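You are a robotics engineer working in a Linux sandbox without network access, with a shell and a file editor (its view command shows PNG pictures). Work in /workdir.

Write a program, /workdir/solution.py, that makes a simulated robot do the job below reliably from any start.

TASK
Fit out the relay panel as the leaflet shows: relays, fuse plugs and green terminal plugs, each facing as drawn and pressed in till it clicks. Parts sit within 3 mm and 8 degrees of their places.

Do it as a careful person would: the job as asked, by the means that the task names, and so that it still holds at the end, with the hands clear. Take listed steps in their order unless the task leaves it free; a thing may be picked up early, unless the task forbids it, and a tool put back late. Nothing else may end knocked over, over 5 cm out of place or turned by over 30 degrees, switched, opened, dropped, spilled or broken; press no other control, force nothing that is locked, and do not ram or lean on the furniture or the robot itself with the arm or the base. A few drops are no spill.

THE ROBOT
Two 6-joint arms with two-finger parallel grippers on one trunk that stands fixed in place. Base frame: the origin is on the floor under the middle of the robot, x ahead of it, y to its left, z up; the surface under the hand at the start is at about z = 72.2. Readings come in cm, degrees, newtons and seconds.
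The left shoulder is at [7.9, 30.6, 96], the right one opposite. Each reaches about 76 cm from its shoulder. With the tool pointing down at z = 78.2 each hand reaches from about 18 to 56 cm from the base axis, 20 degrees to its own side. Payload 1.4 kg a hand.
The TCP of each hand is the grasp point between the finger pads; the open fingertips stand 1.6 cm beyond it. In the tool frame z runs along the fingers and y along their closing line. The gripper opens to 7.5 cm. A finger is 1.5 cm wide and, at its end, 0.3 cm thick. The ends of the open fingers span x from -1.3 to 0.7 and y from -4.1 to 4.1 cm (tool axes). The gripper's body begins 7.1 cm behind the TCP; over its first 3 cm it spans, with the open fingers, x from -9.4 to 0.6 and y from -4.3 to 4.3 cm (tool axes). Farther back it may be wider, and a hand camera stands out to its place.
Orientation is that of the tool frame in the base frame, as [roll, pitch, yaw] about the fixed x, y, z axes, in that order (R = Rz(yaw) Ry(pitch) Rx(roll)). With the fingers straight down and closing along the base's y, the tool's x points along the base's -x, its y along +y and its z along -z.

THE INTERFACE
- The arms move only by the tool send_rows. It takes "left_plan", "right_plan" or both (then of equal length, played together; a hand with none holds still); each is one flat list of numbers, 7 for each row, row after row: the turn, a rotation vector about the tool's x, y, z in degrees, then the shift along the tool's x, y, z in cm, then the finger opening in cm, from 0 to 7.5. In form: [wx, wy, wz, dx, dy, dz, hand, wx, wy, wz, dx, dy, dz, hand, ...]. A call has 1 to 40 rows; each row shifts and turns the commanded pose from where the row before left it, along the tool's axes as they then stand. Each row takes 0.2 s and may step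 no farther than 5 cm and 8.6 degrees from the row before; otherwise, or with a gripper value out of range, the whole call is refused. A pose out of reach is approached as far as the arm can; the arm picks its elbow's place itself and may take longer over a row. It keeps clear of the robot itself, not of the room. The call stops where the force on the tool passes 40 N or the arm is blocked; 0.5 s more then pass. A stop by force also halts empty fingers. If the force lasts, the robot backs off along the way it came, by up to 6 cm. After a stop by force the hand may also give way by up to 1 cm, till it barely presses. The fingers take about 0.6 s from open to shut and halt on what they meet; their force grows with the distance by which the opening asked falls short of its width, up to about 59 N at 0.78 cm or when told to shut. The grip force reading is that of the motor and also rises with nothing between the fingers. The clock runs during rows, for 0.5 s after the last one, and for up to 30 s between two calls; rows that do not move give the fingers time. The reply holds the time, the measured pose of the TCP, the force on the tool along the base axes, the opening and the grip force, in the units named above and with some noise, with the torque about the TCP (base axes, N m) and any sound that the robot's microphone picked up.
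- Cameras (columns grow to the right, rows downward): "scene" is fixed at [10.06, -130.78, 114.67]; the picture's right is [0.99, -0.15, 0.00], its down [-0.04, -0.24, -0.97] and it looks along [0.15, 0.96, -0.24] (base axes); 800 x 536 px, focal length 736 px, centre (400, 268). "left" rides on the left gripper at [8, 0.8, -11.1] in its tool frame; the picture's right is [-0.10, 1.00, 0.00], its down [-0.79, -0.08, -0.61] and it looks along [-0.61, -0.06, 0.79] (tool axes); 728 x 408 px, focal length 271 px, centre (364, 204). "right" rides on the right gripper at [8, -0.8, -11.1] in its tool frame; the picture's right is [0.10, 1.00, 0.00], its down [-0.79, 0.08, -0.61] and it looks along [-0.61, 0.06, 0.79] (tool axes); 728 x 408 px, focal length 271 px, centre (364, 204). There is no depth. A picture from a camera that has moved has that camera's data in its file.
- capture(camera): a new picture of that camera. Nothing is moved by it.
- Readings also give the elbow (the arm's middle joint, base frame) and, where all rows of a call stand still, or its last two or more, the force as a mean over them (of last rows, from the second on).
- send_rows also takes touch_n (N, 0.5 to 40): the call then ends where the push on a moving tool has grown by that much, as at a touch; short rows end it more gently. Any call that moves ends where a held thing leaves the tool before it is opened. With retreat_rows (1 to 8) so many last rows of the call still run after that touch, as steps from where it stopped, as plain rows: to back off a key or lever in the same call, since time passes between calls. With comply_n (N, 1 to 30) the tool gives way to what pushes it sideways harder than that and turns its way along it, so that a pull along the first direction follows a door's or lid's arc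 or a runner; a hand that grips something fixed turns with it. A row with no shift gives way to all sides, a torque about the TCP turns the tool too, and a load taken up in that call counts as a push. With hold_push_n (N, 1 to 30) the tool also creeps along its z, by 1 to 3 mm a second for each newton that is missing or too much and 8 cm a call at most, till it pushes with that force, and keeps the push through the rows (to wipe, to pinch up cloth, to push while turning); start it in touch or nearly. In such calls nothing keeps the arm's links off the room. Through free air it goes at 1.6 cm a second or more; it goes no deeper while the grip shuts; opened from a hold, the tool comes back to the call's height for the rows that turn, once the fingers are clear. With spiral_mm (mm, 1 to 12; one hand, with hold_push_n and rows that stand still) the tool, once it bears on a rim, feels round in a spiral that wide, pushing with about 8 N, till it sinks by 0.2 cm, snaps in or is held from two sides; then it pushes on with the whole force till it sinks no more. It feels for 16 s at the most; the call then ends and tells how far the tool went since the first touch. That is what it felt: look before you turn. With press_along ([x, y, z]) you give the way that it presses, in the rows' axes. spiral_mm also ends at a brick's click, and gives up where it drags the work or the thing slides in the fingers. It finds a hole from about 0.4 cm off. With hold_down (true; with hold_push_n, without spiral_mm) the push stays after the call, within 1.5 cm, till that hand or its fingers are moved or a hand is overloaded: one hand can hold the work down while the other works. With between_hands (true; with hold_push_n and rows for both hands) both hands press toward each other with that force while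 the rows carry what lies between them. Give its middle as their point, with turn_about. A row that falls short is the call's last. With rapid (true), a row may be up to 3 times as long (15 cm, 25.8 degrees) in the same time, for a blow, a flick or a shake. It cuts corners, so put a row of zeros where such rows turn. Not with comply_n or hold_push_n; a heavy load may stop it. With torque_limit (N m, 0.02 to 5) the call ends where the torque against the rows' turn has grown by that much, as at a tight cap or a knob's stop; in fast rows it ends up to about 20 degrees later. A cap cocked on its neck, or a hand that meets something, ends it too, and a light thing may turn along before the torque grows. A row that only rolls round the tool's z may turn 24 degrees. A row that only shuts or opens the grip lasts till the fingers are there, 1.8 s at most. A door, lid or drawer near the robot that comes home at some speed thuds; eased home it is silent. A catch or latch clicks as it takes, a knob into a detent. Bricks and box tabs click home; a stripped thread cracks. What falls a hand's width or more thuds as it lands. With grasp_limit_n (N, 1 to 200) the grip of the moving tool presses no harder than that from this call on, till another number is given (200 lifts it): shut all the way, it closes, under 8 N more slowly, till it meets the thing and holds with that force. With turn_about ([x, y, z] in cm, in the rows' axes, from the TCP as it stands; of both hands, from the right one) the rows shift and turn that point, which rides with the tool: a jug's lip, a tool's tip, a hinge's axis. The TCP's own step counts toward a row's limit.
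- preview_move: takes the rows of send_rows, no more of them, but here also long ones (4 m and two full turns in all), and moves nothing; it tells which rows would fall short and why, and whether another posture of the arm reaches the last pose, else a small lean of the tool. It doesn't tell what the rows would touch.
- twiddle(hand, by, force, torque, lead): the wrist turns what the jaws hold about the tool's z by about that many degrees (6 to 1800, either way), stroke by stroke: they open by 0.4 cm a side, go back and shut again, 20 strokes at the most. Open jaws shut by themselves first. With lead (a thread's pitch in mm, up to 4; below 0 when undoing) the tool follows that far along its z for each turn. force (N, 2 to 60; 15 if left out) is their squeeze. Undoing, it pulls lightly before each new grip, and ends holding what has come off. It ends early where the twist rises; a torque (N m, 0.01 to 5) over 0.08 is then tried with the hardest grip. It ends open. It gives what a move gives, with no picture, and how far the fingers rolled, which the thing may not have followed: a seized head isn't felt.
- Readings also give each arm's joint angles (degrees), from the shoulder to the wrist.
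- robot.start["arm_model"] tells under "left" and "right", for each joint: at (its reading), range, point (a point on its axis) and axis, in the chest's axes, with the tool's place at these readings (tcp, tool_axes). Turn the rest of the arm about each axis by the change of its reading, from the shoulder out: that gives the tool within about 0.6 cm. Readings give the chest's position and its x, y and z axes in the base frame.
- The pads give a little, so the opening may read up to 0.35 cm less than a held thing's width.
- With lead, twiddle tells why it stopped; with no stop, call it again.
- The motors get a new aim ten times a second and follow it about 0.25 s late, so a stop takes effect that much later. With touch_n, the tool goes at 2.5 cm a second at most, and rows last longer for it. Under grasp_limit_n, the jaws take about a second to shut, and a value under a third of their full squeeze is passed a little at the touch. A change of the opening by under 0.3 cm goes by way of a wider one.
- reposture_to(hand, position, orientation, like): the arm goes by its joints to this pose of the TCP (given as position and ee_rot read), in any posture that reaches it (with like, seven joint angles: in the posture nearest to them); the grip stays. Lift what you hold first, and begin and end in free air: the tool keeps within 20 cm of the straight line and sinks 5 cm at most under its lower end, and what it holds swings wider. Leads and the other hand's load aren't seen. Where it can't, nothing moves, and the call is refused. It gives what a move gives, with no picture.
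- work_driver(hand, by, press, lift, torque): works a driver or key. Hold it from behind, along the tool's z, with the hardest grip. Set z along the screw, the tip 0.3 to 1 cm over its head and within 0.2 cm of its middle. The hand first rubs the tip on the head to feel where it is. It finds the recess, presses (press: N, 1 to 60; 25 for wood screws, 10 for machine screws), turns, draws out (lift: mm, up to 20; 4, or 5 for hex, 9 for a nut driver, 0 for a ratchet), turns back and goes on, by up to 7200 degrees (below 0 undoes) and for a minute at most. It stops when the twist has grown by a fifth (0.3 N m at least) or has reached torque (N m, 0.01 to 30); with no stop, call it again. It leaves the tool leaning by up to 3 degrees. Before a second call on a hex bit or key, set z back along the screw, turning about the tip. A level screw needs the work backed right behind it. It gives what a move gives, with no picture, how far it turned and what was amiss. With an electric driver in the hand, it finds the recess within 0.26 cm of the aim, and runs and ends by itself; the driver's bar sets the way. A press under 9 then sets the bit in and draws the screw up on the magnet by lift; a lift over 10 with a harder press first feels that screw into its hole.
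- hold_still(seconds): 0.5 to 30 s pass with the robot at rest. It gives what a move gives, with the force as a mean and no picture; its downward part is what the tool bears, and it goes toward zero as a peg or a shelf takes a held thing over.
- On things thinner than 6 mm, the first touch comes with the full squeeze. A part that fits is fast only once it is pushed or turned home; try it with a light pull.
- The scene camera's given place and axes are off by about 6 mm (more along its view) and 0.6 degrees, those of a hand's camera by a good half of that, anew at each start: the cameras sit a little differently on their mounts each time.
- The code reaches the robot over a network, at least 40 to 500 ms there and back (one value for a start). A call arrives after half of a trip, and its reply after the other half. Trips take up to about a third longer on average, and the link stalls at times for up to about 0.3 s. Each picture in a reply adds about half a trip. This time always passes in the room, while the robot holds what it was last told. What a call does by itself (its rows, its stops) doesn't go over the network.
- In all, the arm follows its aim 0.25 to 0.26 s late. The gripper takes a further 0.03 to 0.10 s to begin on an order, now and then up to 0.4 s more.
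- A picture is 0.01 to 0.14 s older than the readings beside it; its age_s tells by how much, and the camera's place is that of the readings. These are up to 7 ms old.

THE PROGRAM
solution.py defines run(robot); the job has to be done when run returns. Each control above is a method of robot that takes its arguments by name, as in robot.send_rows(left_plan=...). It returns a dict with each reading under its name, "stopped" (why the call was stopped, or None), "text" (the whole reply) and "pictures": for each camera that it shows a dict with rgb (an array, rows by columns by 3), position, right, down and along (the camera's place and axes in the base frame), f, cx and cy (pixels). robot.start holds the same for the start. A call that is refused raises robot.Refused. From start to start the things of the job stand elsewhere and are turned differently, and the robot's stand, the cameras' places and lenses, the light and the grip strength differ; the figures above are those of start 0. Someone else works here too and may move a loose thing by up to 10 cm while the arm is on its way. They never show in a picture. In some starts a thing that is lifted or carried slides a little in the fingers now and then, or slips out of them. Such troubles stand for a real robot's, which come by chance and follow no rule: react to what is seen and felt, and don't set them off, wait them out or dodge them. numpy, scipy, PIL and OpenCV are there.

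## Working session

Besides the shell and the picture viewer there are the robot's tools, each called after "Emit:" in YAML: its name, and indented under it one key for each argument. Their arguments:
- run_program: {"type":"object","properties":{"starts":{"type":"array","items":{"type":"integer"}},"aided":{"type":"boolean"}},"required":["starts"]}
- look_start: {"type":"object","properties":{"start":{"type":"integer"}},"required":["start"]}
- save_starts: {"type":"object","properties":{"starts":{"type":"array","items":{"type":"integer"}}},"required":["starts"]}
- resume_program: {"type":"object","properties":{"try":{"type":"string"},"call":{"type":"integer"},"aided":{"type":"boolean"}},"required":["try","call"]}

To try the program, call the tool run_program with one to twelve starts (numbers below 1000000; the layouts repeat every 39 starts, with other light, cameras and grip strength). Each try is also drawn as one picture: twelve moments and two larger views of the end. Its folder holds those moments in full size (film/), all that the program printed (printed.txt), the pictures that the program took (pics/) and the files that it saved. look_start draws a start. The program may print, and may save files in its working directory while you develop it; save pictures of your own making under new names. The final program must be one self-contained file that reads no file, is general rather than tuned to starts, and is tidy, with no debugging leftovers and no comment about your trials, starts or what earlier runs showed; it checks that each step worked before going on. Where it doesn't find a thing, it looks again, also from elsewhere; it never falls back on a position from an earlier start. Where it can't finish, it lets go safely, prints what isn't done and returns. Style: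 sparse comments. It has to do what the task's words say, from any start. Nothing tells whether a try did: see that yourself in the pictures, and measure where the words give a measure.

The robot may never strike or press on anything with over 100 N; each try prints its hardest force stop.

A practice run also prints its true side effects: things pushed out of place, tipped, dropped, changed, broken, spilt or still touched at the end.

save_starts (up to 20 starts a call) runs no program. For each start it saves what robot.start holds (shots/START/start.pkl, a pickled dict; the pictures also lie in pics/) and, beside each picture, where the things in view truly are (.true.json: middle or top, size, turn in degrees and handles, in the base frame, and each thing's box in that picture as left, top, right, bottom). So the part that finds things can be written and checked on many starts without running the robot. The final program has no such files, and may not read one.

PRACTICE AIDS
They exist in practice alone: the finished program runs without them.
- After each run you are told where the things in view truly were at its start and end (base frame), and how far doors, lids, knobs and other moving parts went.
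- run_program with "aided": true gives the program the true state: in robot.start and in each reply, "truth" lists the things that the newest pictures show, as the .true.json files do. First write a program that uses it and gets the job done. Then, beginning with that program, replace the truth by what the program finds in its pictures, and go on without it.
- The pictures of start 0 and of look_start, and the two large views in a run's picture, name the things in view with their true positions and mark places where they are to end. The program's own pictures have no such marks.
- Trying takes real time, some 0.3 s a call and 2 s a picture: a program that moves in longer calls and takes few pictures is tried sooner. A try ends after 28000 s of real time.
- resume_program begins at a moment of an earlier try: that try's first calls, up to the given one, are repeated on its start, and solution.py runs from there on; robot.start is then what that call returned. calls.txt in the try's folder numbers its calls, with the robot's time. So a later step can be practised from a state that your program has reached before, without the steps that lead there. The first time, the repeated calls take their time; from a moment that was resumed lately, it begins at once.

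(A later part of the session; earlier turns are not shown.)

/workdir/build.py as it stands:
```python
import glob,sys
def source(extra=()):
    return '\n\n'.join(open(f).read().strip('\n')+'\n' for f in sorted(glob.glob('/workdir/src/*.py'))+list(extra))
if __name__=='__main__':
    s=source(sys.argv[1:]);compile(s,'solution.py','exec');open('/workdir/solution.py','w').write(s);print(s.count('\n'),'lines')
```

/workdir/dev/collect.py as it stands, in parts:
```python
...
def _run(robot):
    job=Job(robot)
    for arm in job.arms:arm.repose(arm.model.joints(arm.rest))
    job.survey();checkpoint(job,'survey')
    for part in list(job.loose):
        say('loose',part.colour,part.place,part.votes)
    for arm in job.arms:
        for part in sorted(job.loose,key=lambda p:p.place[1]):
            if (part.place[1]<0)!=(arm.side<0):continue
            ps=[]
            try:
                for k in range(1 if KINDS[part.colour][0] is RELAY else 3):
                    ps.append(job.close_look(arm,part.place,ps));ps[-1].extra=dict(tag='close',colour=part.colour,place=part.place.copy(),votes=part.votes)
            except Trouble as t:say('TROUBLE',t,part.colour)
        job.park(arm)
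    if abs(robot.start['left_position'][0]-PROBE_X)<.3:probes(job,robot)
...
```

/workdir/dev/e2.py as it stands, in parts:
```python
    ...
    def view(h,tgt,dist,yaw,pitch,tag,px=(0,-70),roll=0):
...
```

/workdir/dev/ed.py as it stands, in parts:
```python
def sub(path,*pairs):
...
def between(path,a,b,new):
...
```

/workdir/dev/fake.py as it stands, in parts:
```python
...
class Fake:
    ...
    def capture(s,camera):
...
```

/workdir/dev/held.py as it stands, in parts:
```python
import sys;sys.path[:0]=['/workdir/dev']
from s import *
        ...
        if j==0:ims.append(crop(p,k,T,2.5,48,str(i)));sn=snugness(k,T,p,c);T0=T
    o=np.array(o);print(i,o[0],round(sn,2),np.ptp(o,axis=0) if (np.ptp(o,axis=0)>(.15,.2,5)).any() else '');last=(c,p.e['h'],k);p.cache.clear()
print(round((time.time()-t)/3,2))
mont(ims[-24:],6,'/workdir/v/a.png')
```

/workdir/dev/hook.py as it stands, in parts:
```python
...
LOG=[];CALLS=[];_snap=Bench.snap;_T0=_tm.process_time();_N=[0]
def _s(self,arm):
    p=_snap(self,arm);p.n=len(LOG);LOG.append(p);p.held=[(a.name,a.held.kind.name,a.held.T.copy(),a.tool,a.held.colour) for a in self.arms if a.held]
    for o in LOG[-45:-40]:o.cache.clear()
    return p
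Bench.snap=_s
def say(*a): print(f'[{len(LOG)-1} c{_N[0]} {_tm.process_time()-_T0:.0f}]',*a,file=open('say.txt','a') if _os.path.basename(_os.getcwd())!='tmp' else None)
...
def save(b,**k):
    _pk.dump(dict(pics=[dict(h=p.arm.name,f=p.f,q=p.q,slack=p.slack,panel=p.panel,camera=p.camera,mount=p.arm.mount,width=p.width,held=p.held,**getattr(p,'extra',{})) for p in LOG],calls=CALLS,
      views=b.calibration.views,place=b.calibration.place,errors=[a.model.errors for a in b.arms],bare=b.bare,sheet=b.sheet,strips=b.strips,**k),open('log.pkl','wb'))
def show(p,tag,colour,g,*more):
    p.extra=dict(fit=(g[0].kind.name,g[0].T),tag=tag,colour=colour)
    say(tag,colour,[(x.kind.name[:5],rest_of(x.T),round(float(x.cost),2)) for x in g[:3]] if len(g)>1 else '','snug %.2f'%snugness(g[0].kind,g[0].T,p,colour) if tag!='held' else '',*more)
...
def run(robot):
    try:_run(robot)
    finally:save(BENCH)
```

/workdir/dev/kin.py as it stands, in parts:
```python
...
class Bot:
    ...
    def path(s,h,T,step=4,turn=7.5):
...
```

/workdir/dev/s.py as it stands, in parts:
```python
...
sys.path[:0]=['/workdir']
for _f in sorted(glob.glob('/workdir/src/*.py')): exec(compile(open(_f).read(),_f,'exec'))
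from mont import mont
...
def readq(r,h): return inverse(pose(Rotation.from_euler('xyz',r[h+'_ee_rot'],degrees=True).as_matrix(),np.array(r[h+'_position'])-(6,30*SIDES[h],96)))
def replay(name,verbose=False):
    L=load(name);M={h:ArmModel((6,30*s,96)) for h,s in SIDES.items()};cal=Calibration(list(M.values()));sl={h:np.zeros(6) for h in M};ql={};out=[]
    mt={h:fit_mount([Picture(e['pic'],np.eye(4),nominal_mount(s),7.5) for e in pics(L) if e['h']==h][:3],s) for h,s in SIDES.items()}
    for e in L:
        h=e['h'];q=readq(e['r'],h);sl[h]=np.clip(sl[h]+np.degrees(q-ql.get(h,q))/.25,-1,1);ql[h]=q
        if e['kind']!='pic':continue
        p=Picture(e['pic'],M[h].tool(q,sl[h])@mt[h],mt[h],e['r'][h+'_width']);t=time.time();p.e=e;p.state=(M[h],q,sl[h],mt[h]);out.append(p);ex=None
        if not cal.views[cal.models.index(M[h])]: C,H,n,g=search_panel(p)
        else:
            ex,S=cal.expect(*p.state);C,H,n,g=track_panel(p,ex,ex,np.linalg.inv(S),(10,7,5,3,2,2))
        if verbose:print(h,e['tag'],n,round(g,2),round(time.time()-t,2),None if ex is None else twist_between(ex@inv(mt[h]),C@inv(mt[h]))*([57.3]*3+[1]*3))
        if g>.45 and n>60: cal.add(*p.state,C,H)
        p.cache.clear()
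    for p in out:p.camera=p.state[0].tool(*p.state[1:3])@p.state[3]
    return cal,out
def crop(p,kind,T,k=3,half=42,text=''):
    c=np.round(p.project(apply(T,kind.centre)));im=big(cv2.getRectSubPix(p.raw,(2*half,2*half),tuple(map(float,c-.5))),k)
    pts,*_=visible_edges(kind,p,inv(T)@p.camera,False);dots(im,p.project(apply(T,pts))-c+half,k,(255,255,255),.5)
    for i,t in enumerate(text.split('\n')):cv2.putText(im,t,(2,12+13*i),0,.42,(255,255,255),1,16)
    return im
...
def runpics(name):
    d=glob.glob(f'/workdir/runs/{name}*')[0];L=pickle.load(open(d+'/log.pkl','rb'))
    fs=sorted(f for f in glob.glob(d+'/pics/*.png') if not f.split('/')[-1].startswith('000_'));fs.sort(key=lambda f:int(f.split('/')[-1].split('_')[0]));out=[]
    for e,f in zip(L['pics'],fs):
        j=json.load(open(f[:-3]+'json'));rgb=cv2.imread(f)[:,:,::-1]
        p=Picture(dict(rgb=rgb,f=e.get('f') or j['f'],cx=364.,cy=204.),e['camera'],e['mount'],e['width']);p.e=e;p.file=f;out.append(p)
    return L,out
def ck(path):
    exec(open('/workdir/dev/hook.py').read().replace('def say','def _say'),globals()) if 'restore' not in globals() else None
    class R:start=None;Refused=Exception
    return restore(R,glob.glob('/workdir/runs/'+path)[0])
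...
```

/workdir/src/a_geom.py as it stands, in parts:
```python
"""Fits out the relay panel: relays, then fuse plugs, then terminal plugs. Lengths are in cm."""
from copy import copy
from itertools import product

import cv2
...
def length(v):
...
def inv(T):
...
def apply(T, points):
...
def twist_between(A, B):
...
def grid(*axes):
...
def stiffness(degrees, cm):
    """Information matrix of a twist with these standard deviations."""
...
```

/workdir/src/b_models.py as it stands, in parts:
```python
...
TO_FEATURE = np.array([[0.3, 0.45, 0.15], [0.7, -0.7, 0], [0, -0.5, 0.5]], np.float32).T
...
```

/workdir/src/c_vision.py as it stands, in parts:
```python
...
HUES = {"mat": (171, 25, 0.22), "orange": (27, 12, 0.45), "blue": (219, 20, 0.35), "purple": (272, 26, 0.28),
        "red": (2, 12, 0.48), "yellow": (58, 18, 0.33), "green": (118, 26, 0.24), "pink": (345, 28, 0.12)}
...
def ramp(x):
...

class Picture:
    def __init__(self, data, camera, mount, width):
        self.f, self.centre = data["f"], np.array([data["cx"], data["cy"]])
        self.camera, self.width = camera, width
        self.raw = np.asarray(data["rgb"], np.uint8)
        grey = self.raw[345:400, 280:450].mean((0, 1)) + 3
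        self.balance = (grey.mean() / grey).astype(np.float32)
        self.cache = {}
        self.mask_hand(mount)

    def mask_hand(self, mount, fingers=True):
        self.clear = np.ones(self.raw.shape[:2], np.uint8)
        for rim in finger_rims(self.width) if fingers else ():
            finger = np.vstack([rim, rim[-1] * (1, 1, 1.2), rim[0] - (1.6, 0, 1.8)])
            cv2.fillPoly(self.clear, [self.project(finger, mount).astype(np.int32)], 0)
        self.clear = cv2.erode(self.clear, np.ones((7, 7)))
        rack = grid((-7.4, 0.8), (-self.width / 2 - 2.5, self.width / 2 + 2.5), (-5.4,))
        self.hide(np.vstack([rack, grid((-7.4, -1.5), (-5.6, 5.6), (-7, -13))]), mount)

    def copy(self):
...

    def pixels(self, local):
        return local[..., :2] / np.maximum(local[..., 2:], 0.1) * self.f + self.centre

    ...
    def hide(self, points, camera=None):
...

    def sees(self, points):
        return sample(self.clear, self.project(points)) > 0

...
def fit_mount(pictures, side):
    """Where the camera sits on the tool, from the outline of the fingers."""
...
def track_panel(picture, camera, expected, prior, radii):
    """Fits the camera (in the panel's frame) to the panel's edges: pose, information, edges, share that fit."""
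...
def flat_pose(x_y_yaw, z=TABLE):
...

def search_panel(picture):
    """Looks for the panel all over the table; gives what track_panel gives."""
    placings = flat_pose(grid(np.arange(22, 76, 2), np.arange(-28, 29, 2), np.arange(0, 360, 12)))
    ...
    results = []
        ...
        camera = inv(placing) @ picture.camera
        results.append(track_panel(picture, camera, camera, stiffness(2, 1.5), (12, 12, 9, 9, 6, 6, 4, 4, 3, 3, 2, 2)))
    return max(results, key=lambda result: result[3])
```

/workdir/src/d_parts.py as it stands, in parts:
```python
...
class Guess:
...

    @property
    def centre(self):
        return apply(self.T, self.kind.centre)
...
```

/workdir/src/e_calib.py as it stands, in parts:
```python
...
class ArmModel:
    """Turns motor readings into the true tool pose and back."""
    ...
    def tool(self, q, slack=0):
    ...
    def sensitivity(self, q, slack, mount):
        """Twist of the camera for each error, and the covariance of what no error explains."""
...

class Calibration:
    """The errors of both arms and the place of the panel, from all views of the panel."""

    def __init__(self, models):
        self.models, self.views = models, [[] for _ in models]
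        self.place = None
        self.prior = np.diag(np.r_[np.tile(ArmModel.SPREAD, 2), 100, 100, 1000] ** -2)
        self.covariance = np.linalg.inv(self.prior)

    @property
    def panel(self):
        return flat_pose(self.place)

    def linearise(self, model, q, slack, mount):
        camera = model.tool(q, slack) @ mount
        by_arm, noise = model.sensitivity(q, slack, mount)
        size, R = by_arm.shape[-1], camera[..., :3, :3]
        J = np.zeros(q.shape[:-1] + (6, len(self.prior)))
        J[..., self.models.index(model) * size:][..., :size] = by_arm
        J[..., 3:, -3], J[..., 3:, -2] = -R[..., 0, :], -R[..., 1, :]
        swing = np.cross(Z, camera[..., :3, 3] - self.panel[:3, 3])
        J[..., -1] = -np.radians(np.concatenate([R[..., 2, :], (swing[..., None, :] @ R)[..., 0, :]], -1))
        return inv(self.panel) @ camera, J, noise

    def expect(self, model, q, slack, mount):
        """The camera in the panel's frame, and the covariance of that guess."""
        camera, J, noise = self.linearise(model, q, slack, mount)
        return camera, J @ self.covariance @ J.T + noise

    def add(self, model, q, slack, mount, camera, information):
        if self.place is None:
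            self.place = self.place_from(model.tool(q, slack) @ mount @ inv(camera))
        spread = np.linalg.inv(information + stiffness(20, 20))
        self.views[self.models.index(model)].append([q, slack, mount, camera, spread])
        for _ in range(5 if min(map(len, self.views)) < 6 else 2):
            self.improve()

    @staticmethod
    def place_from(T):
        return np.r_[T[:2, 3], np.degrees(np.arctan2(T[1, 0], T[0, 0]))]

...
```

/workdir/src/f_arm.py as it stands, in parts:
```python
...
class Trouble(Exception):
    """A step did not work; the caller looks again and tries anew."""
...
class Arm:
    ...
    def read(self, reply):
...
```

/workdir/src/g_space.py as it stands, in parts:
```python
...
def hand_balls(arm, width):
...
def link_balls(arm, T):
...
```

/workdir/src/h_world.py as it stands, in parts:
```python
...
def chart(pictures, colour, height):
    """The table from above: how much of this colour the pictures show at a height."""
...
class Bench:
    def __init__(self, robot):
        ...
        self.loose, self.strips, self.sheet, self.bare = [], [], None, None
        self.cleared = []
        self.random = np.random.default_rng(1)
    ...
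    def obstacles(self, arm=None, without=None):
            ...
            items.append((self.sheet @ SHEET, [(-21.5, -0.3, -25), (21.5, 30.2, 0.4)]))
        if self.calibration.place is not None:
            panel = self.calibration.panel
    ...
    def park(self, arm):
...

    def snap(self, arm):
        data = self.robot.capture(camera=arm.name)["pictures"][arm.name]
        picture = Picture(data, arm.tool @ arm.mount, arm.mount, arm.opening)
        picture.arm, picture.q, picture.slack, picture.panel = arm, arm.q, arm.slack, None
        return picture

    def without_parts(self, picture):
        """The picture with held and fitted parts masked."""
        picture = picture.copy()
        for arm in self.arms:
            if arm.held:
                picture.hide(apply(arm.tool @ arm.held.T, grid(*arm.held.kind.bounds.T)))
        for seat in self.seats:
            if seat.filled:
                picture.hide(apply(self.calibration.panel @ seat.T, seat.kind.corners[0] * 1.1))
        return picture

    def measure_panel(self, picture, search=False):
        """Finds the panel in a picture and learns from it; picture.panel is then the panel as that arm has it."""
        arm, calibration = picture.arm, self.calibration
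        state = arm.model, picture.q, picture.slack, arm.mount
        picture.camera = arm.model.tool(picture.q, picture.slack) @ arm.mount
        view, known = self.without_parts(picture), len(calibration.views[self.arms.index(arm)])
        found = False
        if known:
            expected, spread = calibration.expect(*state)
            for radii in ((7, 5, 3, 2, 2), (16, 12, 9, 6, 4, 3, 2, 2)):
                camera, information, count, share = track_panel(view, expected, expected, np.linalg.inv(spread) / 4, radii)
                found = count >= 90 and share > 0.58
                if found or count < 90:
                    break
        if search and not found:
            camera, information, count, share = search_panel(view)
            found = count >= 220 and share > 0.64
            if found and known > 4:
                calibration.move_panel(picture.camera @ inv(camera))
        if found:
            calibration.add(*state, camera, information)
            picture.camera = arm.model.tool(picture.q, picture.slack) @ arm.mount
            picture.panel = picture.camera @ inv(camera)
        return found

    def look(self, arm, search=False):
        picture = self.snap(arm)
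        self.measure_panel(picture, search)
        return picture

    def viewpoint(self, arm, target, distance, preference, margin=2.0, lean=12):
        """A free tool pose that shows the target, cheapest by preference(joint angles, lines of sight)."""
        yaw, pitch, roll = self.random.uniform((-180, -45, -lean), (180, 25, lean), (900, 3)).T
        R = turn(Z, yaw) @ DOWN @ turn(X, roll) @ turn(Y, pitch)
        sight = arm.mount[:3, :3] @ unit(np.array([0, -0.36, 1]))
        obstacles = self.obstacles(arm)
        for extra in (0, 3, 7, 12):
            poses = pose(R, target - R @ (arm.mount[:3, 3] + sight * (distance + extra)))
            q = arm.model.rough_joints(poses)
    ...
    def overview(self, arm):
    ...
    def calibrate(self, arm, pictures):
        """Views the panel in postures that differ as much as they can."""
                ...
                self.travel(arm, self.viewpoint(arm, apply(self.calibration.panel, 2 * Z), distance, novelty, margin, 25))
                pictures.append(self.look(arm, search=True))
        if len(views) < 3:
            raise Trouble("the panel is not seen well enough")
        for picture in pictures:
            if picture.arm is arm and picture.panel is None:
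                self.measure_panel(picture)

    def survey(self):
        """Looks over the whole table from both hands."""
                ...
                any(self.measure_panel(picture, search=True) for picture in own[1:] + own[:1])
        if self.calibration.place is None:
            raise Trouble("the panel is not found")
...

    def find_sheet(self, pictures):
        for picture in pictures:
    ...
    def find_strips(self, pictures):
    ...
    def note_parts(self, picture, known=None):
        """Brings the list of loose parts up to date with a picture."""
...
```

```bash
cd /workdir; ls -la --time-style=full-iso runs | tail -9; for d in runs/018*; do echo $d; ls --time-style=full-iso -l $d | awk '{print $7,$9}' | tr '\n' ' '; echo; cat $d/say.txt | cut -c1-80; tail -3 $d/printed.txt; done; free -m
```

```text
drwxr-xr-x  4 agent agent 4096 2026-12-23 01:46:00.699536742 +0000 016_start0
drwxr-xr-x  4 agent agent 4096 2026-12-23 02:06:52.735582503 +0000 017_start0
drwxr-xr-x  4 agent agent 4096 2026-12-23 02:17:16.973770437 +0000 018_start105
drwxr-xr-x  4 agent agent 4096 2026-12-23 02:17:09.824792983 +0000 018_start13
drwxr-xr-x  4 agent agent 4096 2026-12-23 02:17:42.974639657 +0000 018_start150
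drwxr-xr-x  4 agent agent 4096 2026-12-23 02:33:00.551639805 +0000 018_start157
drwxr-xr-x  4 agent agent 4096 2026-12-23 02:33:39.183641217 +0000 018_start204
drwxr-xr-x  4 agent agent 4096 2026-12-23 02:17:18.177504825 +0000 018_start236
drwxr-xr-x  4 agent agent 4096 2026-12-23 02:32:58.887639744 +0000 018_start61
runs/018_start105
  02:17:16.974859487 ck54.pkl 02:17:51.851606593 pics 02:15:04.799303675 printed.txt 02:17:16.976625266 say.txt 02:15:04.235600467 solution.py 
[23 c54 10] checkpoint survey 54
[23 c54 10] loose orange [26.36 11.24 74.8 ] 4
[23 c54 10] loose blue [52.84 21.39 74.8 ] 4
[23 c54 10] loose blue [33.79 40.21 74.8 ] 4
[23 c54 10] loose purple [42.6  22.77 74.8 ] 4
[23 c54 10] loose yellow [ 25.23 -35.55  73.  ] 4
[23 c54 10] loose green [ 25.73 -29.4   73.  ] 4
[23 c54 10] loose red [ 51.97 -33.67  73.  ] 4
[23 c54 10] loose green [ 39.39 -28.39  73.  ] 4
[23 c54 10] loose green [ 51.73 -41.86  73.  ] 4
[23 c54 10] loose orange [18.54 27.69 74.8 ] 4
[23 c54 10] loose red [65.54 25.34 73.  ] 2
[23 c54 10] loose blue [42.08 23.1  74.8 ] 1
runs/018_start13
  02:17:09.825768353 ck54.pkl 02:18:10.136314528 pics 02:15:05.282260326 printed.txt 02:17:09.827274863 say.txt 02:15:04.470895634 solution.py 
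[23 c54 9] checkpoint survey 54
[23 c54 9] loose blue [ 22.9  -11.95  74.8 ] 4
[23 c54 9] loose blue [21.98 32.9  74.8 ] 4
[23 c54 9] loose purple [42.3  12.77 74.8 ] 4
[23 c54 9] loose green [ 27.66 -25.2   73.  ] 4
[23 c54 9] loose green [ 22.7 -29.4  73. ] 4
[23 c54 9] loose red [ 49.47 -33.58  73.  ] 4
[23 c54 9] loose yellow [ 22.6  -18.25  73.  ] 4
[23 c54 9] loose green [ 46.08 -42.94  73.  ] 4
[23 c54 9] loose orange [20.58  0.72 74.8 ] 4
[23 c54 9] loose orange [46.17 23.12 74.8 ] 4
[23 c54 9] loose red [65.81 20.18 73.  ] 2
runs/018_start150
  02:17:42.995606269 ck54.pkl 02:18:10.059618242 pics 02:15:35.531922103 printed.txt 02:17:42.999905715 say.txt 02:15:34.975399006 solution.py 
[23 c54 11] checkpoint survey 54
[23 c54 11] loose orange [31.   12.24 74.8 ] 4
[23 c54 11] loose blue [36.18  1.5  74.8 ] 4
[23 c54 11] loose green [32.73 -5.01 73.  ] 4
[23 c54 11] loose orange [53.73 17.03 74.8 ] 4
[23 c54 11] loose blue [44.48 41.35 74.8 ] 4
[23 c54 11] loose purple [60.62 21.65 74.8 ] 4
[23 c54 11] loose yellow [ 29.94 -35.66  73.  ] 4
[23 c54 11] loose green [ 45.34 -18.88  73.  ] 4
[23 c54 11] loose red [ 60.64 -19.17  73.  ] 4
[23 c54 11] loose green [ 55.95 -19.05  73.  ] 4
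[23 c54 11] loose red [75.53 25.09 73.  ] 2
runs/018_start157
  00:00:00.000000000 calls.txt 02:17:36.572535878 ck54.pkl 02:33:00.507639803 film 00:00:00.000000000 film.png 02:32:48.355639359 log.pkl 02:32:43.427639179 pics 02:15:37.101509099 printed.txt 02:17:36.574159958 say.txt 02:15:36.537317373 solution.py 
[23 c54 11] checkpoint survey 54
[23 c54 11] loose orange [47.74  7.84 74.8 ] 4
[23 c54 11] loose orange [42.11  7.35 74.8 ] 4
[23 c54 11] loose purple [42.81 19.57 74.8 ] 4
[23 c54 11] loose blue [64.05 29.7  74.8 ] 4
[23 c54 11] loose yellow [42.67 -1.4  73.  ] 4
[23 c54 11] loose green [ 42.66 -17.74  73.  ] 4
[23 c54 11] loose blue [50.3  47.11 74.8 ] 4
[23 c54 11] loose green [ 48.39 -21.51  73.  ] 4
[23 c54 11] loose red [ 65.88 -33.79  73.  ] 4
[23 c54 11] loose green [ 70.11 -26.96  73.  ] 4
runs/018_start204
  00:00:00.000000000 calls.txt 02:31:42.837953707 ck58.pkl 02:33:39.167641216 film 00:00:00.000000000 film.png 02:33:25.408711723 log.pkl 02:33:18.943640477 pics 02:15:36.349018274 printed.txt 02:31:42.839750257 say.txt 02:15:35.788347838 solution.py 
[25 c58 117] checkpoint survey 58
[25 c58 117] loose orange [36.2  20.44 74.8 ] 3
[25 c58 117] loose blue [39.24 44.77 74.8 ] 2
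[25 c58 117] loose blue [39.48 48.42 74.8 ] 4
[25 c58 117] loose green [34.54 -1.47 73.  ] 4
[25 c58 117] loose green [ 36.11 -16.81  73.  ] 4
[25 c58 117] loose red [ 49.72 -38.46  73.  ] 4
[25 c58 117] loose orange [60.89 21.74 74.8 ] 1
[25 c58 117] loose purple [55.2  28.66 74.8 ] 4
[25 c58 117] loose red [74.84 33.57 73.  ] 1
[25 c58 117] loose blue [31.37 19.1  74.8 ] 1
[25 c58 117] loose purple [55.11 24.33 74.8 ] 2
[25 c58 117] loose blue [31.57 23.18 74.8 ] 1
[25 c58 117] loose yellow [33.13 13.74 73.  ] 1
[25 c58 117] loose orange [60.3  17.43 74.8 ] 1
runs/018_start236
  02:17:18.178619225 ck54.pkl 02:18:10.147607261 pics 02:15:03.332717002 printed.txt 02:17:18.180342335 say.txt 02:15:02.743286737 solution.py 
[23 c54 9] checkpoint survey 54
[23 c54 9] loose blue [25.37  0.87 74.8 ] 4
[23 c54 9] loose red [67.98 31.55 73.  ] 4
[23 c54 9] loose green [26.25  7.66 73.  ] 4
[23 c54 9] loose orange [45.89 27.57 74.8 ] 4
[23 c54 9] loose orange [49.5  27.38 74.8 ] 4
[23 c54 9] loose green [39.81 -9.09 73.  ] 4
[23 c54 9] loose purple [27.63 11.11 74.8 ] 4
[23 c54 9] loose green [ 51.5  -11.56  73.  ] 4
[23 c54 9] loose blue [42.56 47.57 74.8 ] 4
[23 c54 9] loose red [ 19.99 -14.99  73.  ] 4
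[23 c54 9] loose yellow [ 51.42 -31.06  73.  ] 4
runs/018_start61
  00:00:00.000000000 calls.txt 02:17:16.764339379 ck54.pkl 02:32:58.871639744 film 00:00:00.000000000 film.png 02:32:46.545501730 log.pkl 02:32:41.884873538 pics 02:15:04.101159426 printed.txt 02:17:16.766228039 say.txt 02:15:03.535082310 solution.py 
[23 c54 10] checkpoint survey 54
[23 c54 10] loose blue [37.36  1.43 74.8 ] 4
[23 c54 10] loose purple [30.91 14.53 74.8 ] 4
[23 c54 10] loose yellow [35.01 -6.27 73.  ] 4
[23 c54 10] loose green [ 58.3 -23.7  73. ] 4
[23 c54 10] loose green [ 58.06 -32.07  73.  ] 4
[23 c54 10] loose green [ 56.54 -42.47  73.  ] 4
[23 c54 10] loose red [ 51.66 -24.71  73.  ] 4
[23 c54 10] loose orange [58.76 12.26 74.8 ] 4
[23 c54 10] loose blue [47.96 32.28 74.8 ] 4
[23 c54 10] loose orange [33.61 22.9  74.8 ] 4
[23 c54 10] loose red [76.85 17.44 73.  ] 1
               total        used        free      shared  buff/cache   available
Mem:            3984         338        3633          13         231        3645
Swap:              0           0           0
```

```bash
cd /workdir && export OPENBLAS_NUM_THREADS=1; dmesg 2>/dev/null | tail -3
cat > /tmp/e.py <<'E'
import sys;sys.path[:0]=['/workdir/dev']
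from ed import *
sub('a_geom.py','from copy import copy\n','from copy import copy\nfrom functools import lru_cache\n')
between('c_vision.py','class Picture:','    def mask_hand(','''class Colours:
    """The colours of a picture, balanced on the grey body of the gripper."""

    def __init__(self, raw):
        grey = raw[345:400, 280:450].mean((0, 1)) + 3
        self.raw, self.balance, self.classes = raw, (grey.mean() / grey).astype(np.float32), {}

    @lru_cache(4)
    def feature(self):
        return self.raw * self.balance @ TO_FEATURE

    @lru_cache(3)
    def hsv(self):
        return cv2.split(cv2.cvtColor(cv2.GaussianBlur(self.raw * self.balance, (0, 0), 0.6), cv2.COLOR_RGB2HSV))

    @lru_cache(18)
    def share(self, colour):
        """How far each pixel has this colour, from 0 to 1."""
        if colour not in self.classes:
            self.classes[colour] = (255 * self.classify(colour)).astype(np.uint8)
        return self.classes[colour] / np.float32(255)

    def classify(self, colour):
        hue, saturation, value = self.hsv()

        def tone(middle, spread, least):
            off = 180 - np.abs(np.abs(hue - middle) - 180)
            return ramp((spread - off) / 10) * ramp((saturation - least) / 0.12) * ramp((saturation * value - 10) / 8)

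        def around(share):
            return cv2.dilate(cv2.erode(share, np.ones((7, 7))), np.ones((71, 71)))

        if colour == "dark":
            return ramp((85 - value) / 40) * ramp((0.4 - saturation) / 0.2)
        if colour == "light":
            return ramp((value - 85) / 40) * ramp((0.25 - saturation) / 0.1) * (1 - self.share("pink"))
        if colour == "busy":
            light = cv2.GaussianBlur(self.feature()[..., 0], (0, 0), 0.7)
            return ramp(cv2.morphologyEx(light, cv2.MORPH_GRADIENT, np.ones((3, 3))) / (4 + 0.04 * light) - 1.2)
        if colour == "tinted":  # the sides of a blue relay mirror a pink strip
            pale = tone(262, 36, 0.22) * ramp((0.64 - saturation) / 0.1)
            return pale * around(self.share("pink")) * around(tone(*HUES["blue"]))
        share = tone(*HUES[colour])
        if colour in ("blue", "purple"):
            share = np.clip(share + self.share("tinted") * (1 if colour == "blue" else -1), 0, 1)
        return share


class Picture:
    def __init__(self, data, camera, mount, width):
        self.f, self.centre = data["f"], np.array([data["cx"], data["cy"]])
        self.camera, self.width = camera, width
        self.raw = np.asarray(data["rgb"], np.uint8)
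        colours = Colours(self.raw)
        self.feature, self.share = colours.feature, colours.share
        self.mask_hand(mount)

''')
between('c_vision.py','    @property\n    def feature(self):','    def pixels(','')
import re
for f in ('c_vision.py','d_parts.py'):
    s=open('/workdir/src/'+f).read();s=re.sub(r'picture\.feature(?!\()','picture.feature()',s);open('/workdir/src/'+f,'w').write(s)
between('e_calib.py','class Calibration:','','''class Calibration:
    """The errors of both arms and the places where the panel has stood, from all views of the panel."""

    def __init__(self, models):
        self.models, self.views = models, [[] for _ in models]
        self.places, self.covariance = np.zeros((0, 3)), None
        for model in models:
            model.errors[:] = 0

    @property
    def panel(self):
        return flat_pose(self.places[-1])

    def linearise(self, model, q, slack, mount, stand=-1):
        camera, panel = model.tool(q, slack) @ mount, flat_pose(self.places[stand])
        by_arm, noise = model.sensitivity(q, slack, mount)
        R, swing = camera[..., :3, :3], np.cross(Z, (camera - panel)[..., :3, 3])
        by_place = np.zeros(q.shape[:-1] + (6, 3))
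        by_place[..., 3:, 0], by_place[..., 3:, 1] = -R[..., 0, :], -R[..., 1, :]
        by_place[..., 2] = -np.radians(np.concatenate([R[..., 2, :], (swing[..., None, :] @ R)[..., 0, :]], -1))
        blocks = [by_arm * (other is model) for other in self.models]
        blocks += [by_place * chosen[stand, None, None] for chosen in np.eye(len(self.places))]
        return inv(panel) @ camera, np.concatenate(blocks, -1), noise

    def expect(self, model, q, slack, mount):
        """The camera in the panel's frame, and the covariance of that guess."""
        camera, J, noise = self.linearise(model, q, slack, mount)
        return camera, J @ self.covariance @ J.T + noise

    def add(self, model, q, slack, mount, camera, information, moved):
        if moved or not len(self.places):
            T = model.tool(q, slack) @ mount @ inv(camera)
            self.places = np.vstack([self.places, np.r_[T[:2, 3], np.degrees(np.arctan2(T[1, 0], T[0, 0]))]])
        spread = np.linalg.inv(information + stiffness(20, 20))
        self.views[self.models.index(model)].append([q, slack, mount, camera, spread, len(self.places) - 1])
        for _ in range(5 if min(map(len, self.views)) < 6 else 2):
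            self.improve()

    def misses(self):
        """For each arm's views: how the camera depends on the unknowns, its miss, and the weight of that."""
        for model, views in zip(self.models, self.views):
            if views:
                q, slack, mounts, seen, spread, stands = map(np.array, zip(*views))
                camera, J, noise = self.linearise(model, q, slack, mounts[-1], stands)
                yield J, twist_between(camera, seen), np.linalg.inv(noise + spread)

    def discord(self):
        return max(np.einsum("ni,nij,nj->n", miss, W, miss).max() for _, miss, W in self.misses())

    def improve(self):
        H = np.diag(np.r_[np.tile(ArmModel.SPREAD, 2), np.full(self.places.size, 1000.0)] ** -2)
        g = -H @ np.r_[self.models[0].errors, self.models[1].errors, np.zeros(self.places.size)]
        for J, miss, W in self.misses():
            if len(J) > 3:
                W = W / np.sqrt(1 + np.einsum("ni,nij,nj->n", miss, W, miss) / 12)[:, None, None]
            weighted = (W @ J).reshape(-1, len(g))
            H += J.reshape(-1, len(g)).T @ weighted
            g += miss.ravel() @ weighted
        self.covariance = np.linalg.inv(H)
        *by_arm, by_place = np.split(self.covariance @ g, len(ArmModel.SPREAD) * np.array([1, 2]))
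        for model, step in zip(self.models, by_arm):
            model.errors += step
        self.places += by_place.reshape(-1, 3)
''')
sub('h_world.py','if self.calibration.place is not None:','if len(self.calibration.places):','if self.calibration.place is None:','if not len(self.calibration.places):')
between('h_world.py','    def measure_panel(','    def viewpoint(','''    def measure_panel(self, picture, search=False):
        """Finds the panel in a picture and learns from it; picture.panel is then the panel as that arm has it."""
        arm, calibration = picture.arm, self.calibration
        state = arm.model, picture.q, picture.slack, arm.mount
        picture.camera = arm.model.tool(picture.q, picture.slack) @ arm.mount
        camera, information, count, share = None, None, 0, 0
        if calibration.views[self.arms.index(arm)]:
            view, (expected, spread) = self.without_parts(picture), calibration.expect(*state)
            for radii in ((7, 5, 3, 2, 2), (16, 12, 9, 6, 4, 3, 2, 2)):
                camera, information, count, share = track_panel(view, expected, expected, np.linalg.inv(spread) / 4, radii)
                if count < 90 or share > 0.66:
                    break
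        if count < 90:
            share = 0
        if share < 0.72 and (search or count >= 220):
            result = search_panel(self.without_parts(picture, fitted=False), self.fitted_boxes())
            if result[2] >= 180 and result[3] > max(share + 0.03, 0.64):
                camera, information, count, share = result
        found = share > (0.6 if count >= 220 else 0.7)
        if found:
            change = twist_between(calibration.panel, picture.camera @ inv(camera)) if self.calibrated else np.zeros(6)
            moved = length(change[3:5]) + 10 * abs(change[2]) > 1.3
            found = count >= 180 or not moved
        note(picture, count=count, share=share, found=found)
        if found:
            if moved: say('PANEL MOVED', change, count, share)
            calibration.add(*state, camera, information, moved)
            picture.camera = arm.model.tool(picture.q, picture.slack) @ arm.mount
            picture.panel = picture.camera @ inv(camera)
        note(picture, camera=picture.camera, panel=picture.panel)
        return found

    def look(self, arm, search=False):
        picture = self.snap(arm)
        self.measure_panel(picture, search)
        return picture

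''')
between('h_world.py','    def snap(','    def measure_panel(','''    def snap(self, arm):
        data = self.robot.capture(camera=arm.name)["pictures"][arm.name]
        picture = Picture(data, arm.tool @ arm.mount, arm.mount, arm.opening)
        picture.arm, picture.q, picture.slack, picture.panel = arm, arm.q, arm.slack, None
        other = self.other(arm)
        picture.other = np.vstack([moved(other.tool, hand_balls(other, other.opening)), link_balls(other, other.tool)])
        return picture

    def fitted_boxes(self):
        return [apply(seat.T, seat.kind.corners[0] * 1.1) for seat in self.seats if seat.filled]

    def without_parts(self, picture, fitted=True):
        """The picture with the other arm and the held and fitted parts masked."""
        picture = picture.copy()
        picture.hide_balls(picture.other)
        for arm in self.arms:
            if arm.held:
                picture.hide(apply(arm.tool @ arm.held.T, grid(*arm.held.kind.bounds.T)))
        for corners in self.fitted_boxes() if fitted else ():
            picture.hide(apply(self.calibration.panel, corners))
        return picture

''')
sub('c_vision.py','''    def sees(self, points):''','''    def hide_balls(self, balls):
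        for local, radius in zip(apply(inv(self.camera), balls[:, :3]), balls[:, 3] + 0.6):
            if local[2] > max(radius, 0.45 * length(local)):
                size = radius * self.f * length(local) / local[2] ** 2
                cv2.circle(self.clear, tuple(map(int, self.pixels(local))), int(size), 0, -1)

    def sees(self, points):''','def search_panel(picture):','def search_panel(picture, fitted):',
'''        results.append(track_panel(picture, camera,''','''        view = picture.copy()
        for corners in fitted:
            view.hide(corners, camera)
        results.append(track_panel(view, camera,''')
sub('h_world.py','self.cleared = []','self.cleared, self.calibrated = [], False')
between('h_world.py','    def survey(self):','    def find_sheet(','''    def get_bearings(self):
        """Learns how the cameras and arms truly lie; gives the pictures taken."""
        self.calibration, pictures = Calibration([arm.model for arm in self.arms]), []
        for arm in self.arms:
            own = self.overview(arm)
            pictures += own
            arm.mount = fit_mount(own, arm.side)
            for picture in own:
                picture.mask_hand(arm.mount)
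            any(self.measure_panel(picture, search=True) for picture in own[1:] + own[:1])
        if not len(self.calibration.places):
            raise Trouble("the panel is not found")
        self.find_sheet(pictures)
        for arm in self.arms:
            try:
                self.calibrate(arm, pictures)
            finally:
                self.park(arm)
        self.calibrated = True
        return pictures

    def survey(self):
        """Looks over the whole table from both hands."""
        if self.calibrated:
            for arm in self.arms:
                self.park(arm)
            pictures = sum(map(self.overview, self.arms), [])
            if not any([self.measure_panel(picture) for picture in pictures]):
                any(self.measure_panel(picture, search=True) for picture in pictures[::-1])
        else:
            pictures = self.get_bearings()
        self.find_sheet(pictures)
        self.find_strips(pictures)
        self.bare = chart(pictures, "mat", 0) > 0.5
        self.loose = []
        for picture in sorted(pictures, key=lambda picture: picture.camera[2, 2]):
            self.note_parts(picture)

''')
sub('h_world.py','''                pictures.append(self.look(arm, search=True))
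''','''                pictures.append(self.look(arm, search=True))
                say('discord', round(self.calibration.discord()))
                if self.calibration.discord() > 60:
                    raise Trouble("the views of the panel disagree")
''')
E
python3 /tmp/e.py; python3 - <<'E'
s=open('/workdir/dev/hook.py').read()
a=s.index('def _s(self,arm):');b=s.index('Bench.snap=_s')
s=s[:a]+'''def _s(self,arm):
    p=_snap(self,arm);p.e=dict(h=arm.name,f=p.f,q=p.q,slack=p.slack,panel=None,camera=p.camera,mount=arm.mount,width=p.width,other=p.other,filled=[s.name for s in self.seats if s.filled],held=[(a.name,a.held.kind.name,a.held.T.copy(),a.tool,a.held.colour) for a in self.arms if a.held]);LOG.append(p.e)
    return p
def note(p,**k):p.e.update(k)
'''+s[b:]
a=s.index("pics=[dict(h=p.arm");b=s.index(",calls=CALLS")
s=s[:a]+'pics=LOG'+s[b:]
s=s.replace('place=b.calibration.place,','places=b.calibration.places,mounts=[a.mount for a in b.arms],').replace("p.extra=dict(fit=(g[0].kind.name,g[0].T),tag=tag,colour=colour)","note(p,fit=(g[0].kind.name,g[0].T),tag=tag,colour=colour)")
s=s.replace("finally:save(BENCH)","finally:save(BENCH);say('end; MB',__import__('resource').getrusage(0).ru_maxrss//1024)")
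open('/workdir/dev/hook.py','w').write(s)
s=open('/workdir/dev/collect.py').read().replace("ps[-1].extra=dict(","note(ps[-1],");open('/workdir/dev/collect.py','w').write(s)
import re
for f in('held.py','s.py'):
    s=open('/workdir/dev/'+f).read().replace(';p.cache.clear()','').replace('        p.cache.clear()\n','');open('/workdir/dev/'+f,'w').write(s)
s=open('/workdir/dev/s.py').read();a=s.index('def replay');b=s.index('def crop');s=s[:a]+s[b:];s=s.replace("p.e=e;p.file=f","p.e=e;p.other=e.get('other',np.zeros((0,4)));p.file=f");s+='def note(*a,**k):pass\ndef show(*a):pass\n';open('/workdir/dev/s.py','w').write(s)
E
cat > /tmp/t.py <<'E'
import sys;sys.path[:0]=['/workdir/dev']
from s import *
for r in('018_start61','018_start157','018_start204'):
    L,P=runpics(r);V=L['views'];M=[ArmModel((6,30*d,96)) for d in(1,-1)];cal=Calibration(M);o=[]
    order=[(0,0),(1,0)]+[(0,i) for i in range(1,9)]+[(1,i) for i in range(1,9)]
    for a,i in order:
        q,sl,mt,cam,sp=V[a][i];cal.add(M[a],q,sl,mt,cam,np.linalg.inv(sp),False);o.append(round(cal.discord()))
    print(r,o)
    o=[]
    for p in P:
        if p.e['panel'] is not None:
            c=inv(p.e['panel'])@p.camera;x=track_panel(p,c,c,stiffness(1,1),(7,5,3,2,2));o.append(f'{x[2]}:{x[3]:.2f}')
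        else:o.append('-')
    print(*o)
E
python3 /tmp/t.py; python3 build.py dev/hook.py dev/collect.py
```

```text
018_start61 [0, 0, 0, 1, 1, 2, 2, 2, 3, 3, 3, 3, 3, 3, 3, 3, 4, 5]
203:0.77 293:0.14 585:0.82 - 336:0.85 315:0.79 96:0.89 421:0.79 701:0.82 193:0.75 526:0.75 561:0.71 626:0.86 601:0.91 627:0.89 548:0.88 540:0.87 568:0.80 649:0.77 611:0.83 591:0.84 604:0.82 543:0.81 527:0.73 248:0.71 246:0.78 262:0.77 - - - 295:0.71 153:0.90 229:0.71 - - 112:0.95 - - 102:0.94 - 92:0.92 146:0.82 313:0.77 264:0.72 230:0.74 272:0.69 354:0.74
018_start157 [0, 0, 0, 2, 3, 4, 5, 6, 6, 6, 6, 6, 6, 6, 6, 6, 6, 6]
- - 507:0.19 289:0.82 280:0.87 409:0.64 - 128:0.89 466:0.53 144:0.92 389:0.91 403:0.75 630:0.40 448:0.87 522:0.41 517:0.69 470:0.65 587:0.58 572:0.92 617:0.93 627:0.83 418:0.84 459:0.83 478:0.67 249:0.84 397:0.80 - 120:0.94 - - - - 373:0.79 - 240:0.78 - - - - - 274:0.73 200:0.81 291:0.70 339:0.68
018_start204 [0, 0, 2, 4, 9, 1612, 1608, 2026, 2102, 2132, 2128, 2130, 2134, 2136, 2137, 2137, 2137, 2137]
153:0.52 241:0.26 694:0.24 72:0.18 504:0.41 485:0.31 - 526:0.80 - - - - 737:0.41 633:0.33 - - 517:0.29 - 587:0.18 - 569:0.14 649:0.14 607:0.57 575:0.88 533:0.77 574:0.91 - - - 338:0.58 99:0.66 191:0.61 211:0.70 - 211:0.78 97:0.67 - - - - - - - - 337:0.80 228:0.80 - - - -
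2090 lines
```

```bash
cd /workdir && sed -i 's/if share < 0.72 and (search/if share < 0.68 and (search/' src/h_world.py && sed -i "s/    job.survey();checkpoint(job,'survey')/    try:job.survey()\n    except Trouble as t:say('TROUBLE',t);job.survey()\n    checkpoint(job,'survey')/" dev/collect.py && python3 build.py dev/hook.py dev/collect.py && export OPENBLAS_NUM_THREADS=1 && timeout 500 python3 dev/fake.py 9; tail -5 /tmp/fake9.txt; rm -rf runs/018_start{13,105,150,236}; du -sh runs; df -h /workdir | tail -1
```

```text
2092 lines
9 seated 0 of 10 clock 142 pics 41 calls 45 cpu 12 hits []
[23 c54 9] loose orange [62.23 17.83 74.8 ] 4
[23 c54 9] loose green [ 36.48 -15.49  73.  ] 4
[23 c54 9] loose blue [42.1  45.07 74.8 ] 4
[23 c54 9] loose purple [56.66 25.12 74.8 ] 4
[40 c92 12] end; MB 267
545M	runs
/dev/vda        252G  2.3G   79G   3% /
```

Emit:
run_program:
  starts: [13,105,150,236,204]

```text
start 13: the program ran to its end; ended at 230 s after 290 calls; force stops 0; side effects: none; picture: runs/019_start13/film.png
truly, at the start (base frame, cm): relay panel middle [38.9, -9.3, 74.2], turned -89.0 degrees; blue relay middle [23.0, 32.1, 75.1], turned -67.0 degrees; blue relay middle [23.1, -12.3, 74.4], turned -131.0 degrees; orange relay middle [47.3, 21.5, 74.4], turned -21.0 degrees; purple relay middle [43.0, 11.8, 74.4], turned 60.0 degrees; red fuse plug middle [48.6, -34.6, 73.3], turned -177.0 degrees; yellow fuse plug middle [22.2, -18.7, 72.8], turned 2.0 degrees; three way terminal plug middle [45.4, -43.8, 73.0], turned 143.0 degrees; five way terminal plug middle [22.5, -29.9, 73.0], turned 178.0 degrees; four way terminal plug middle [27.4, -25.7, 73.0], turned 115.0 degrees; plug strip middle [32.5, -34.5, 72.9], turned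 -90.0 degrees; fuse strip middle [45.0, -34.2, 72.9], turned -87.0 degrees; relay strip middle [27.1, 22.6, 72.9], turned -67.0 degrees; leaflet middle [61.7, -7.4, 85.5], turned -88.0 degrees
truly, at the end (base frame, cm): relay panel middle [38.9, -9.3, 74.2], turned -89.0 degrees; blue relay middle [23.0, 32.1, 75.1], turned -67.0 degrees; blue relay middle [23.1, -12.3, 74.4], turned -131.0 degrees; orange relay middle [47.3, 21.5, 74.4], turned -21.0 degrees; purple relay middle [43.0, 11.8, 74.4], turned 60.0 degrees; red fuse plug middle [48.6, -34.6, 73.3], turned -177.0 degrees; yellow fuse plug middle [22.2, -18.7, 72.8], turned 2.0 degrees; three way terminal plug middle [45.4, -43.8, 73.0], turned 143.0 degrees; five way terminal plug middle [22.5, -29.9, 73.0], turned 178.0 degrees; four way terminal plug middle [27.4, -25.7, 73.0], turned 115.0 degrees; plug strip middle [32.5, -34.5, 72.9], turned -90.0 degrees; relay strip middle [27.1, 22.6, 72.9], turned -67.0 degrees; fuse strip middle [45.0, -34.2, 72.9], turned -87.0 degrees

start 105: the program ran to its end; ended at 197 s after 104 calls; force stops 0; side effects: none; picture: runs/019_start105/film.png
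truly, at the start (base frame, cm): relay panel middle [40.0, -3.1, 74.2], turned -88.0 degrees; orange relay middle [19.6, 26.5, 74.4], turned -139.0 degrees; blue relay middle [34.9, 39.1, 75.1], turned -94.0 degrees; blue relay middle [53.8, 20.0, 74.4], turned -26.0 degrees; orange relay middle [27.0, 10.6, 74.4], turned 5.0 degrees; purple relay middle [43.6, 21.7, 74.4], turned 35.0 degrees; red fuse plug middle [52.0, -34.6, 72.8], turned -159.0 degrees; yellow fuse plug middle [24.5, -36.1, 72.8], turned 54.0 degrees; three way terminal plug middle [50.9, -42.8, 73.0], turned 115.0 degrees; five way terminal plug middle [38.8, -29.0, 73.1], turned 65.0 degrees; four way terminal plug middle [25.4, -29.6, 73.0], turned 22.0 degrees; plug strip middle [32.5, -29.5, 72.9], turned -90.0 degrees; fuse strip middle [43.5, -26.5, 72.9], turned -90.0 degrees; relay strip middle [34.2, 28.7, 72.9], turned -94.0 degrees; leaflet middle [64.7, -5.3, 85.5], turned -85.0 degrees
truly, at the end (base frame, cm): relay panel middle [40.0, -3.1, 74.2], turned -88.0 degrees; orange relay middle [19.6, 26.5, 74.4], turned -139.0 degrees; blue relay middle [34.9, 39.1, 75.1], turned -94.0 degrees; blue relay middle [53.8, 20.0, 74.4], turned -26.0 degrees; orange relay middle [27.0, 10.6, 74.4], turned 5.0 degrees; purple relay middle [43.6, 21.7, 74.4], turned 35.0 degrees; red fuse plug middle [52.0, -34.6, 72.8], turned -159.0 degrees; yellow fuse plug middle [24.5, -36.1, 72.8], turned 54.0 degrees; three way terminal plug middle [50.9, -42.8, 73.0], turned 115.0 degrees; five way terminal plug middle [38.8, -29.0, 73.1], turned 65.0 degrees; four way terminal plug middle [25.4, -29.6, 73.0], turned 22.0 degrees; relay strip middle [34.2, 28.7, 72.9], turned -94.0 degrees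; plug strip middle [32.5, -29.5, 72.9], turned -90.0 degrees; fuse strip middle [43.5, -26.5, 72.9], turned -90.0 degrees

start 150: the program ran to its end; ended at 298 s after 158 calls; force stops 0; side effects: none; picture: runs/019_start150/film.png
truly, at the start (base frame, cm): relay panel middle [49.9, -3.3, 74.2], turned -87.0 degrees; orange relay middle [31.7, 11.5, 74.4], turned -97.0 degrees; blue relay middle [45.4, 40.1, 75.1], turned -91.0 degrees; blue relay middle [36.8, 0.7, 74.4], turned -14.0 degrees; orange relay middle [54.7, 15.7, 74.4], turned -53.0 degrees; purple relay middle [61.6, 20.3, 74.4], turned -52.0 degrees; red fuse plug middle [61.1, -20.4, 72.8], turned 165.0 degrees; yellow fuse plug middle [29.8, -35.4, 72.8], turned -79.0 degrees; three way terminal plug middle [33.2, -5.8, 73.0], turned 117.0 degrees; five way terminal plug middle [45.6, -19.5, 73.5], turned -72.0 degrees; four way terminal plug middle [55.9, -20.0, 73.0], turned 4.0 degrees; relay strip middle [45.3, 29.7, 72.9], turned -91.0 degrees; plug strip middle [42.5, -29.5, 72.9], turned -90.0 degrees; fuse strip middle [53.5, -26.5, 72.9], turned -90.0 degrees
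truly, at the end (base frame, cm): relay panel middle [54.9, -3.6, 74.2], turned -86.0 degrees; orange relay middle [31.7, 11.5, 74.4], turned -97.0 degrees; blue relay middle [45.4, 40.1, 75.1], turned -91.0 degrees; blue relay middle [36.8, 0.7, 74.4], turned -14.0 degrees; orange relay middle [54.7, 15.7, 74.4], turned -53.0 degrees; purple relay middle [61.6, 20.3, 74.4], turned -52.0 degrees; red fuse plug middle [61.1, -20.4, 72.8], turned 165.0 degrees; yellow fuse plug middle [29.8, -35.4, 72.8], turned -79.0 degrees; three way terminal plug middle [33.2, -5.8, 73.0], turned 117.0 degrees; five way terminal plug middle [45.6, -19.5, 73.5], turned -72.0 degrees; four way terminal plug middle [55.9, -20.0, 73.0], turned 4.0 degrees; plug strip middle [42.5, -29.5, 72.9], turned -90.0 degrees; relay strip middle [45.3, 29.7, 72.9], turned -91.0 degrees; fuse strip middle [53.5, -26.5, 72.9], turned -90.0 degrees

start 236: the program ran to its end; ended at 222 s after 106 calls; force stops 0; side effects: none; picture: runs/019_start236/film.png
truly, at the start (base frame, cm): relay panel middle [40.5, 7.4, 74.2], turned -92.0 degrees; orange relay middle [45.0, 30.3, 73.6], turned -106.0 degrees; blue relay middle [41.0, 48.4, 75.1], turned -99.0 degrees; blue relay middle [25.4, 1.7, 74.4], turned 142.0 degrees; orange relay middle [49.1, 28.5, 74.4], turned 111.0 degrees; purple relay middle [27.4, 12.1, 74.4], turned 173.0 degrees; red fuse plug middle [20.8, -14.0, 72.8], turned -148.0 degrees; yellow fuse plug middle [52.0, -29.6, 72.8], turned 40.0 degrees; three way terminal plug middle [51.5, -9.9, 73.0], turned 159.0 degrees; five way terminal plug middle [26.1, 8.5, 73.0], turned -162.0 degrees; four way terminal plug middle [40.1, -7.7, 73.0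], turned -102.0 degrees; plug strip middle [32.5, -19.5, 72.9], turned -90.0 degrees; fuse strip middle [43.5, -16.5, 72.9], turned -90.0 degrees; relay strip middle [39.4, 38.1, 72.9], turned -99.0 degrees; leaflet middle [66.5, 3.7, 85.5], turned -81.0 degrees; banana plug middle [66.2, 33.1, 72.6], turned -165.0 degrees
truly, at the end (base frame, cm): relay panel middle [40.5, 7.4, 74.2], turned -92.0 degrees; orange relay middle [45.0, 30.3, 73.6], turned -106.0 degrees; blue relay middle [41.0, 48.4, 75.1], turned -99.0 degrees; blue relay middle [25.4, 1.7, 74.4], turned 142.0 degrees; orange relay middle [49.1, 28.5, 74.4], turned 111.0 degrees; purple relay middle [27.4, 12.1, 74.4], turned 173.0 degrees; red fuse plug middle [20.8, -14.0, 72.8], turned -148.0 degrees; yellow fuse plug middle [52.0, -29.6, 72.8], turned 40.0 degrees; three way terminal plug middle [51.5, -9.9, 73.0], turned 159.0 degrees; five way terminal plug middle [26.1, 8.5, 73.0], turned -162.0 degrees; four way terminal plug middle [40.1, -7.7, 73.0], turned -102.0 degrees; relay strip middle [39.4, 38.1, 72.9], turned -99.0 degrees; plug strip middle [32.5, -19.5, 72.9], turned -90.0 degrees; fuse strip middle [43.5, -16.5, 72.9], turned -90.0 degrees

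start 204: the program crashed; ended at 126 s after 74 calls; force stops 0; side effects: none; picture: runs/019_start204/film.png
truly, at the start (base frame, cm): relay panel middle [49.5, 2.0, 74.2], turned -90.0 degrees; orange relay middle [62.2, 17.7, 74.4], turned -80.0 degrees; blue relay middle [41.8, 44.7, 75.1], turned -85.0 degrees; blue relay middle [32.9, 20.9, 74.4], turned 8.0 degrees; orange relay middle [37.8, 17.2, 74.4], turned 153.0 degrees; purple relay middle [56.9, 25.1, 74.4], turned 78.0 degrees; red fuse plug middle [49.7, -37.6, 72.8], turned -4.0 degrees; yellow fuse plug middle [33.8, 11.2, 72.8], turned -16.0 degrees; three way terminal plug middle [36.5, -16.8, 73.0], turned 162.0 degrees; five way terminal plug middle [35.6, -0.2, 73.0], turned 88.0 degrees; four way terminal plug middle [36.6, -14.3, 73.0], turned 82.0 degrees; plug strip middle [42.5, -24.5, 72.9], turned -90.0 degrees; fuse strip middle [53.5, -21.5, 72.9], turned -90.0 degrees; relay strip middle [42.7, 34.3, 72.9], turned -85.0 degrees; leaflet middle [74.3, -7.8, 85.5], turned -103.0 degrees
truly, at the end (base frame, cm): relay panel middle [49.5, 2.0, 74.2], turned -90.0 degrees; orange relay middle [62.2, 17.7, 74.4], turned -80.0 degrees; blue relay middle [41.8, 44.7, 75.1], turned -85.0 degrees; blue relay middle [32.9, 20.9, 74.4], turned 8.0 degrees; orange relay middle [37.8, 17.2, 74.4], turned 153.0 degrees; purple relay middle [56.9, 25.1, 74.4], turned 78.0 degrees; red fuse plug middle [49.7, -37.6, 72.8], turned -4.0 degrees; yellow fuse plug middle [33.8, 11.2, 72.8], turned -16.0 degrees; three way terminal plug middle [36.5, -16.8, 73.0], turned 162.0 degrees; five way terminal plug middle [35.6, -0.2, 73.0], turned 88.0 degrees; four way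 terminal plug middle [36.6, -14.3, 73.0], turned 82.0 degrees; relay strip middle [42.7, 34.3, 72.9], turned -85.0 degrees; plug strip middle [42.5, -24.5, 72.9], turned -90.0 degrees; fuse strip middle [53.5, -21.5, 72.9], turned -90.0 degrees
Traceback (most recent call last):
  File "solution.py", line 2077, in _run
    try:job.survey()
        ~~~~~~~~~~^^
  File "solution.py", line 1403, in survey
    pictures = self.get_bearings()
  File "solution.py", line 1388, in get_bearings
    self.calibrate(arm, pictures)
    ~~~~~~~~~~~~~~^^^^^^^^^^^^^^^
  File "solution.py", line 1366, in calibrate
    raise Trouble("the views of the panel disagree")
<run_path>.Trouble: the views of the panel disagree

During handling of the above exception, another exception occurred:

Traceback (most recent call last):
  File "solution.py", line 2056, in run
    try:_run(robot)
        ~~~~^^^^^^^
  File "solution.py", line 2078, in _run
    except Trouble as t:say('TROUBLE',t);job.survey()
                                         ~~~~~~~~~~^^
  File "solution.py", line 1403, in survey
    pictures = self.get_bearings()
  File "solution.py", line 1388, in get_bearings
    self.calibrate(arm, pictures)
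    ~~~~~~~~~~~~~~^^^^^^^^^^^^^^^
  File "solution.py", line 1366, in calibrate
    raise Trouble("the views of the panel disagree")
<run_path>.Trouble: the views of the panel disagree
```

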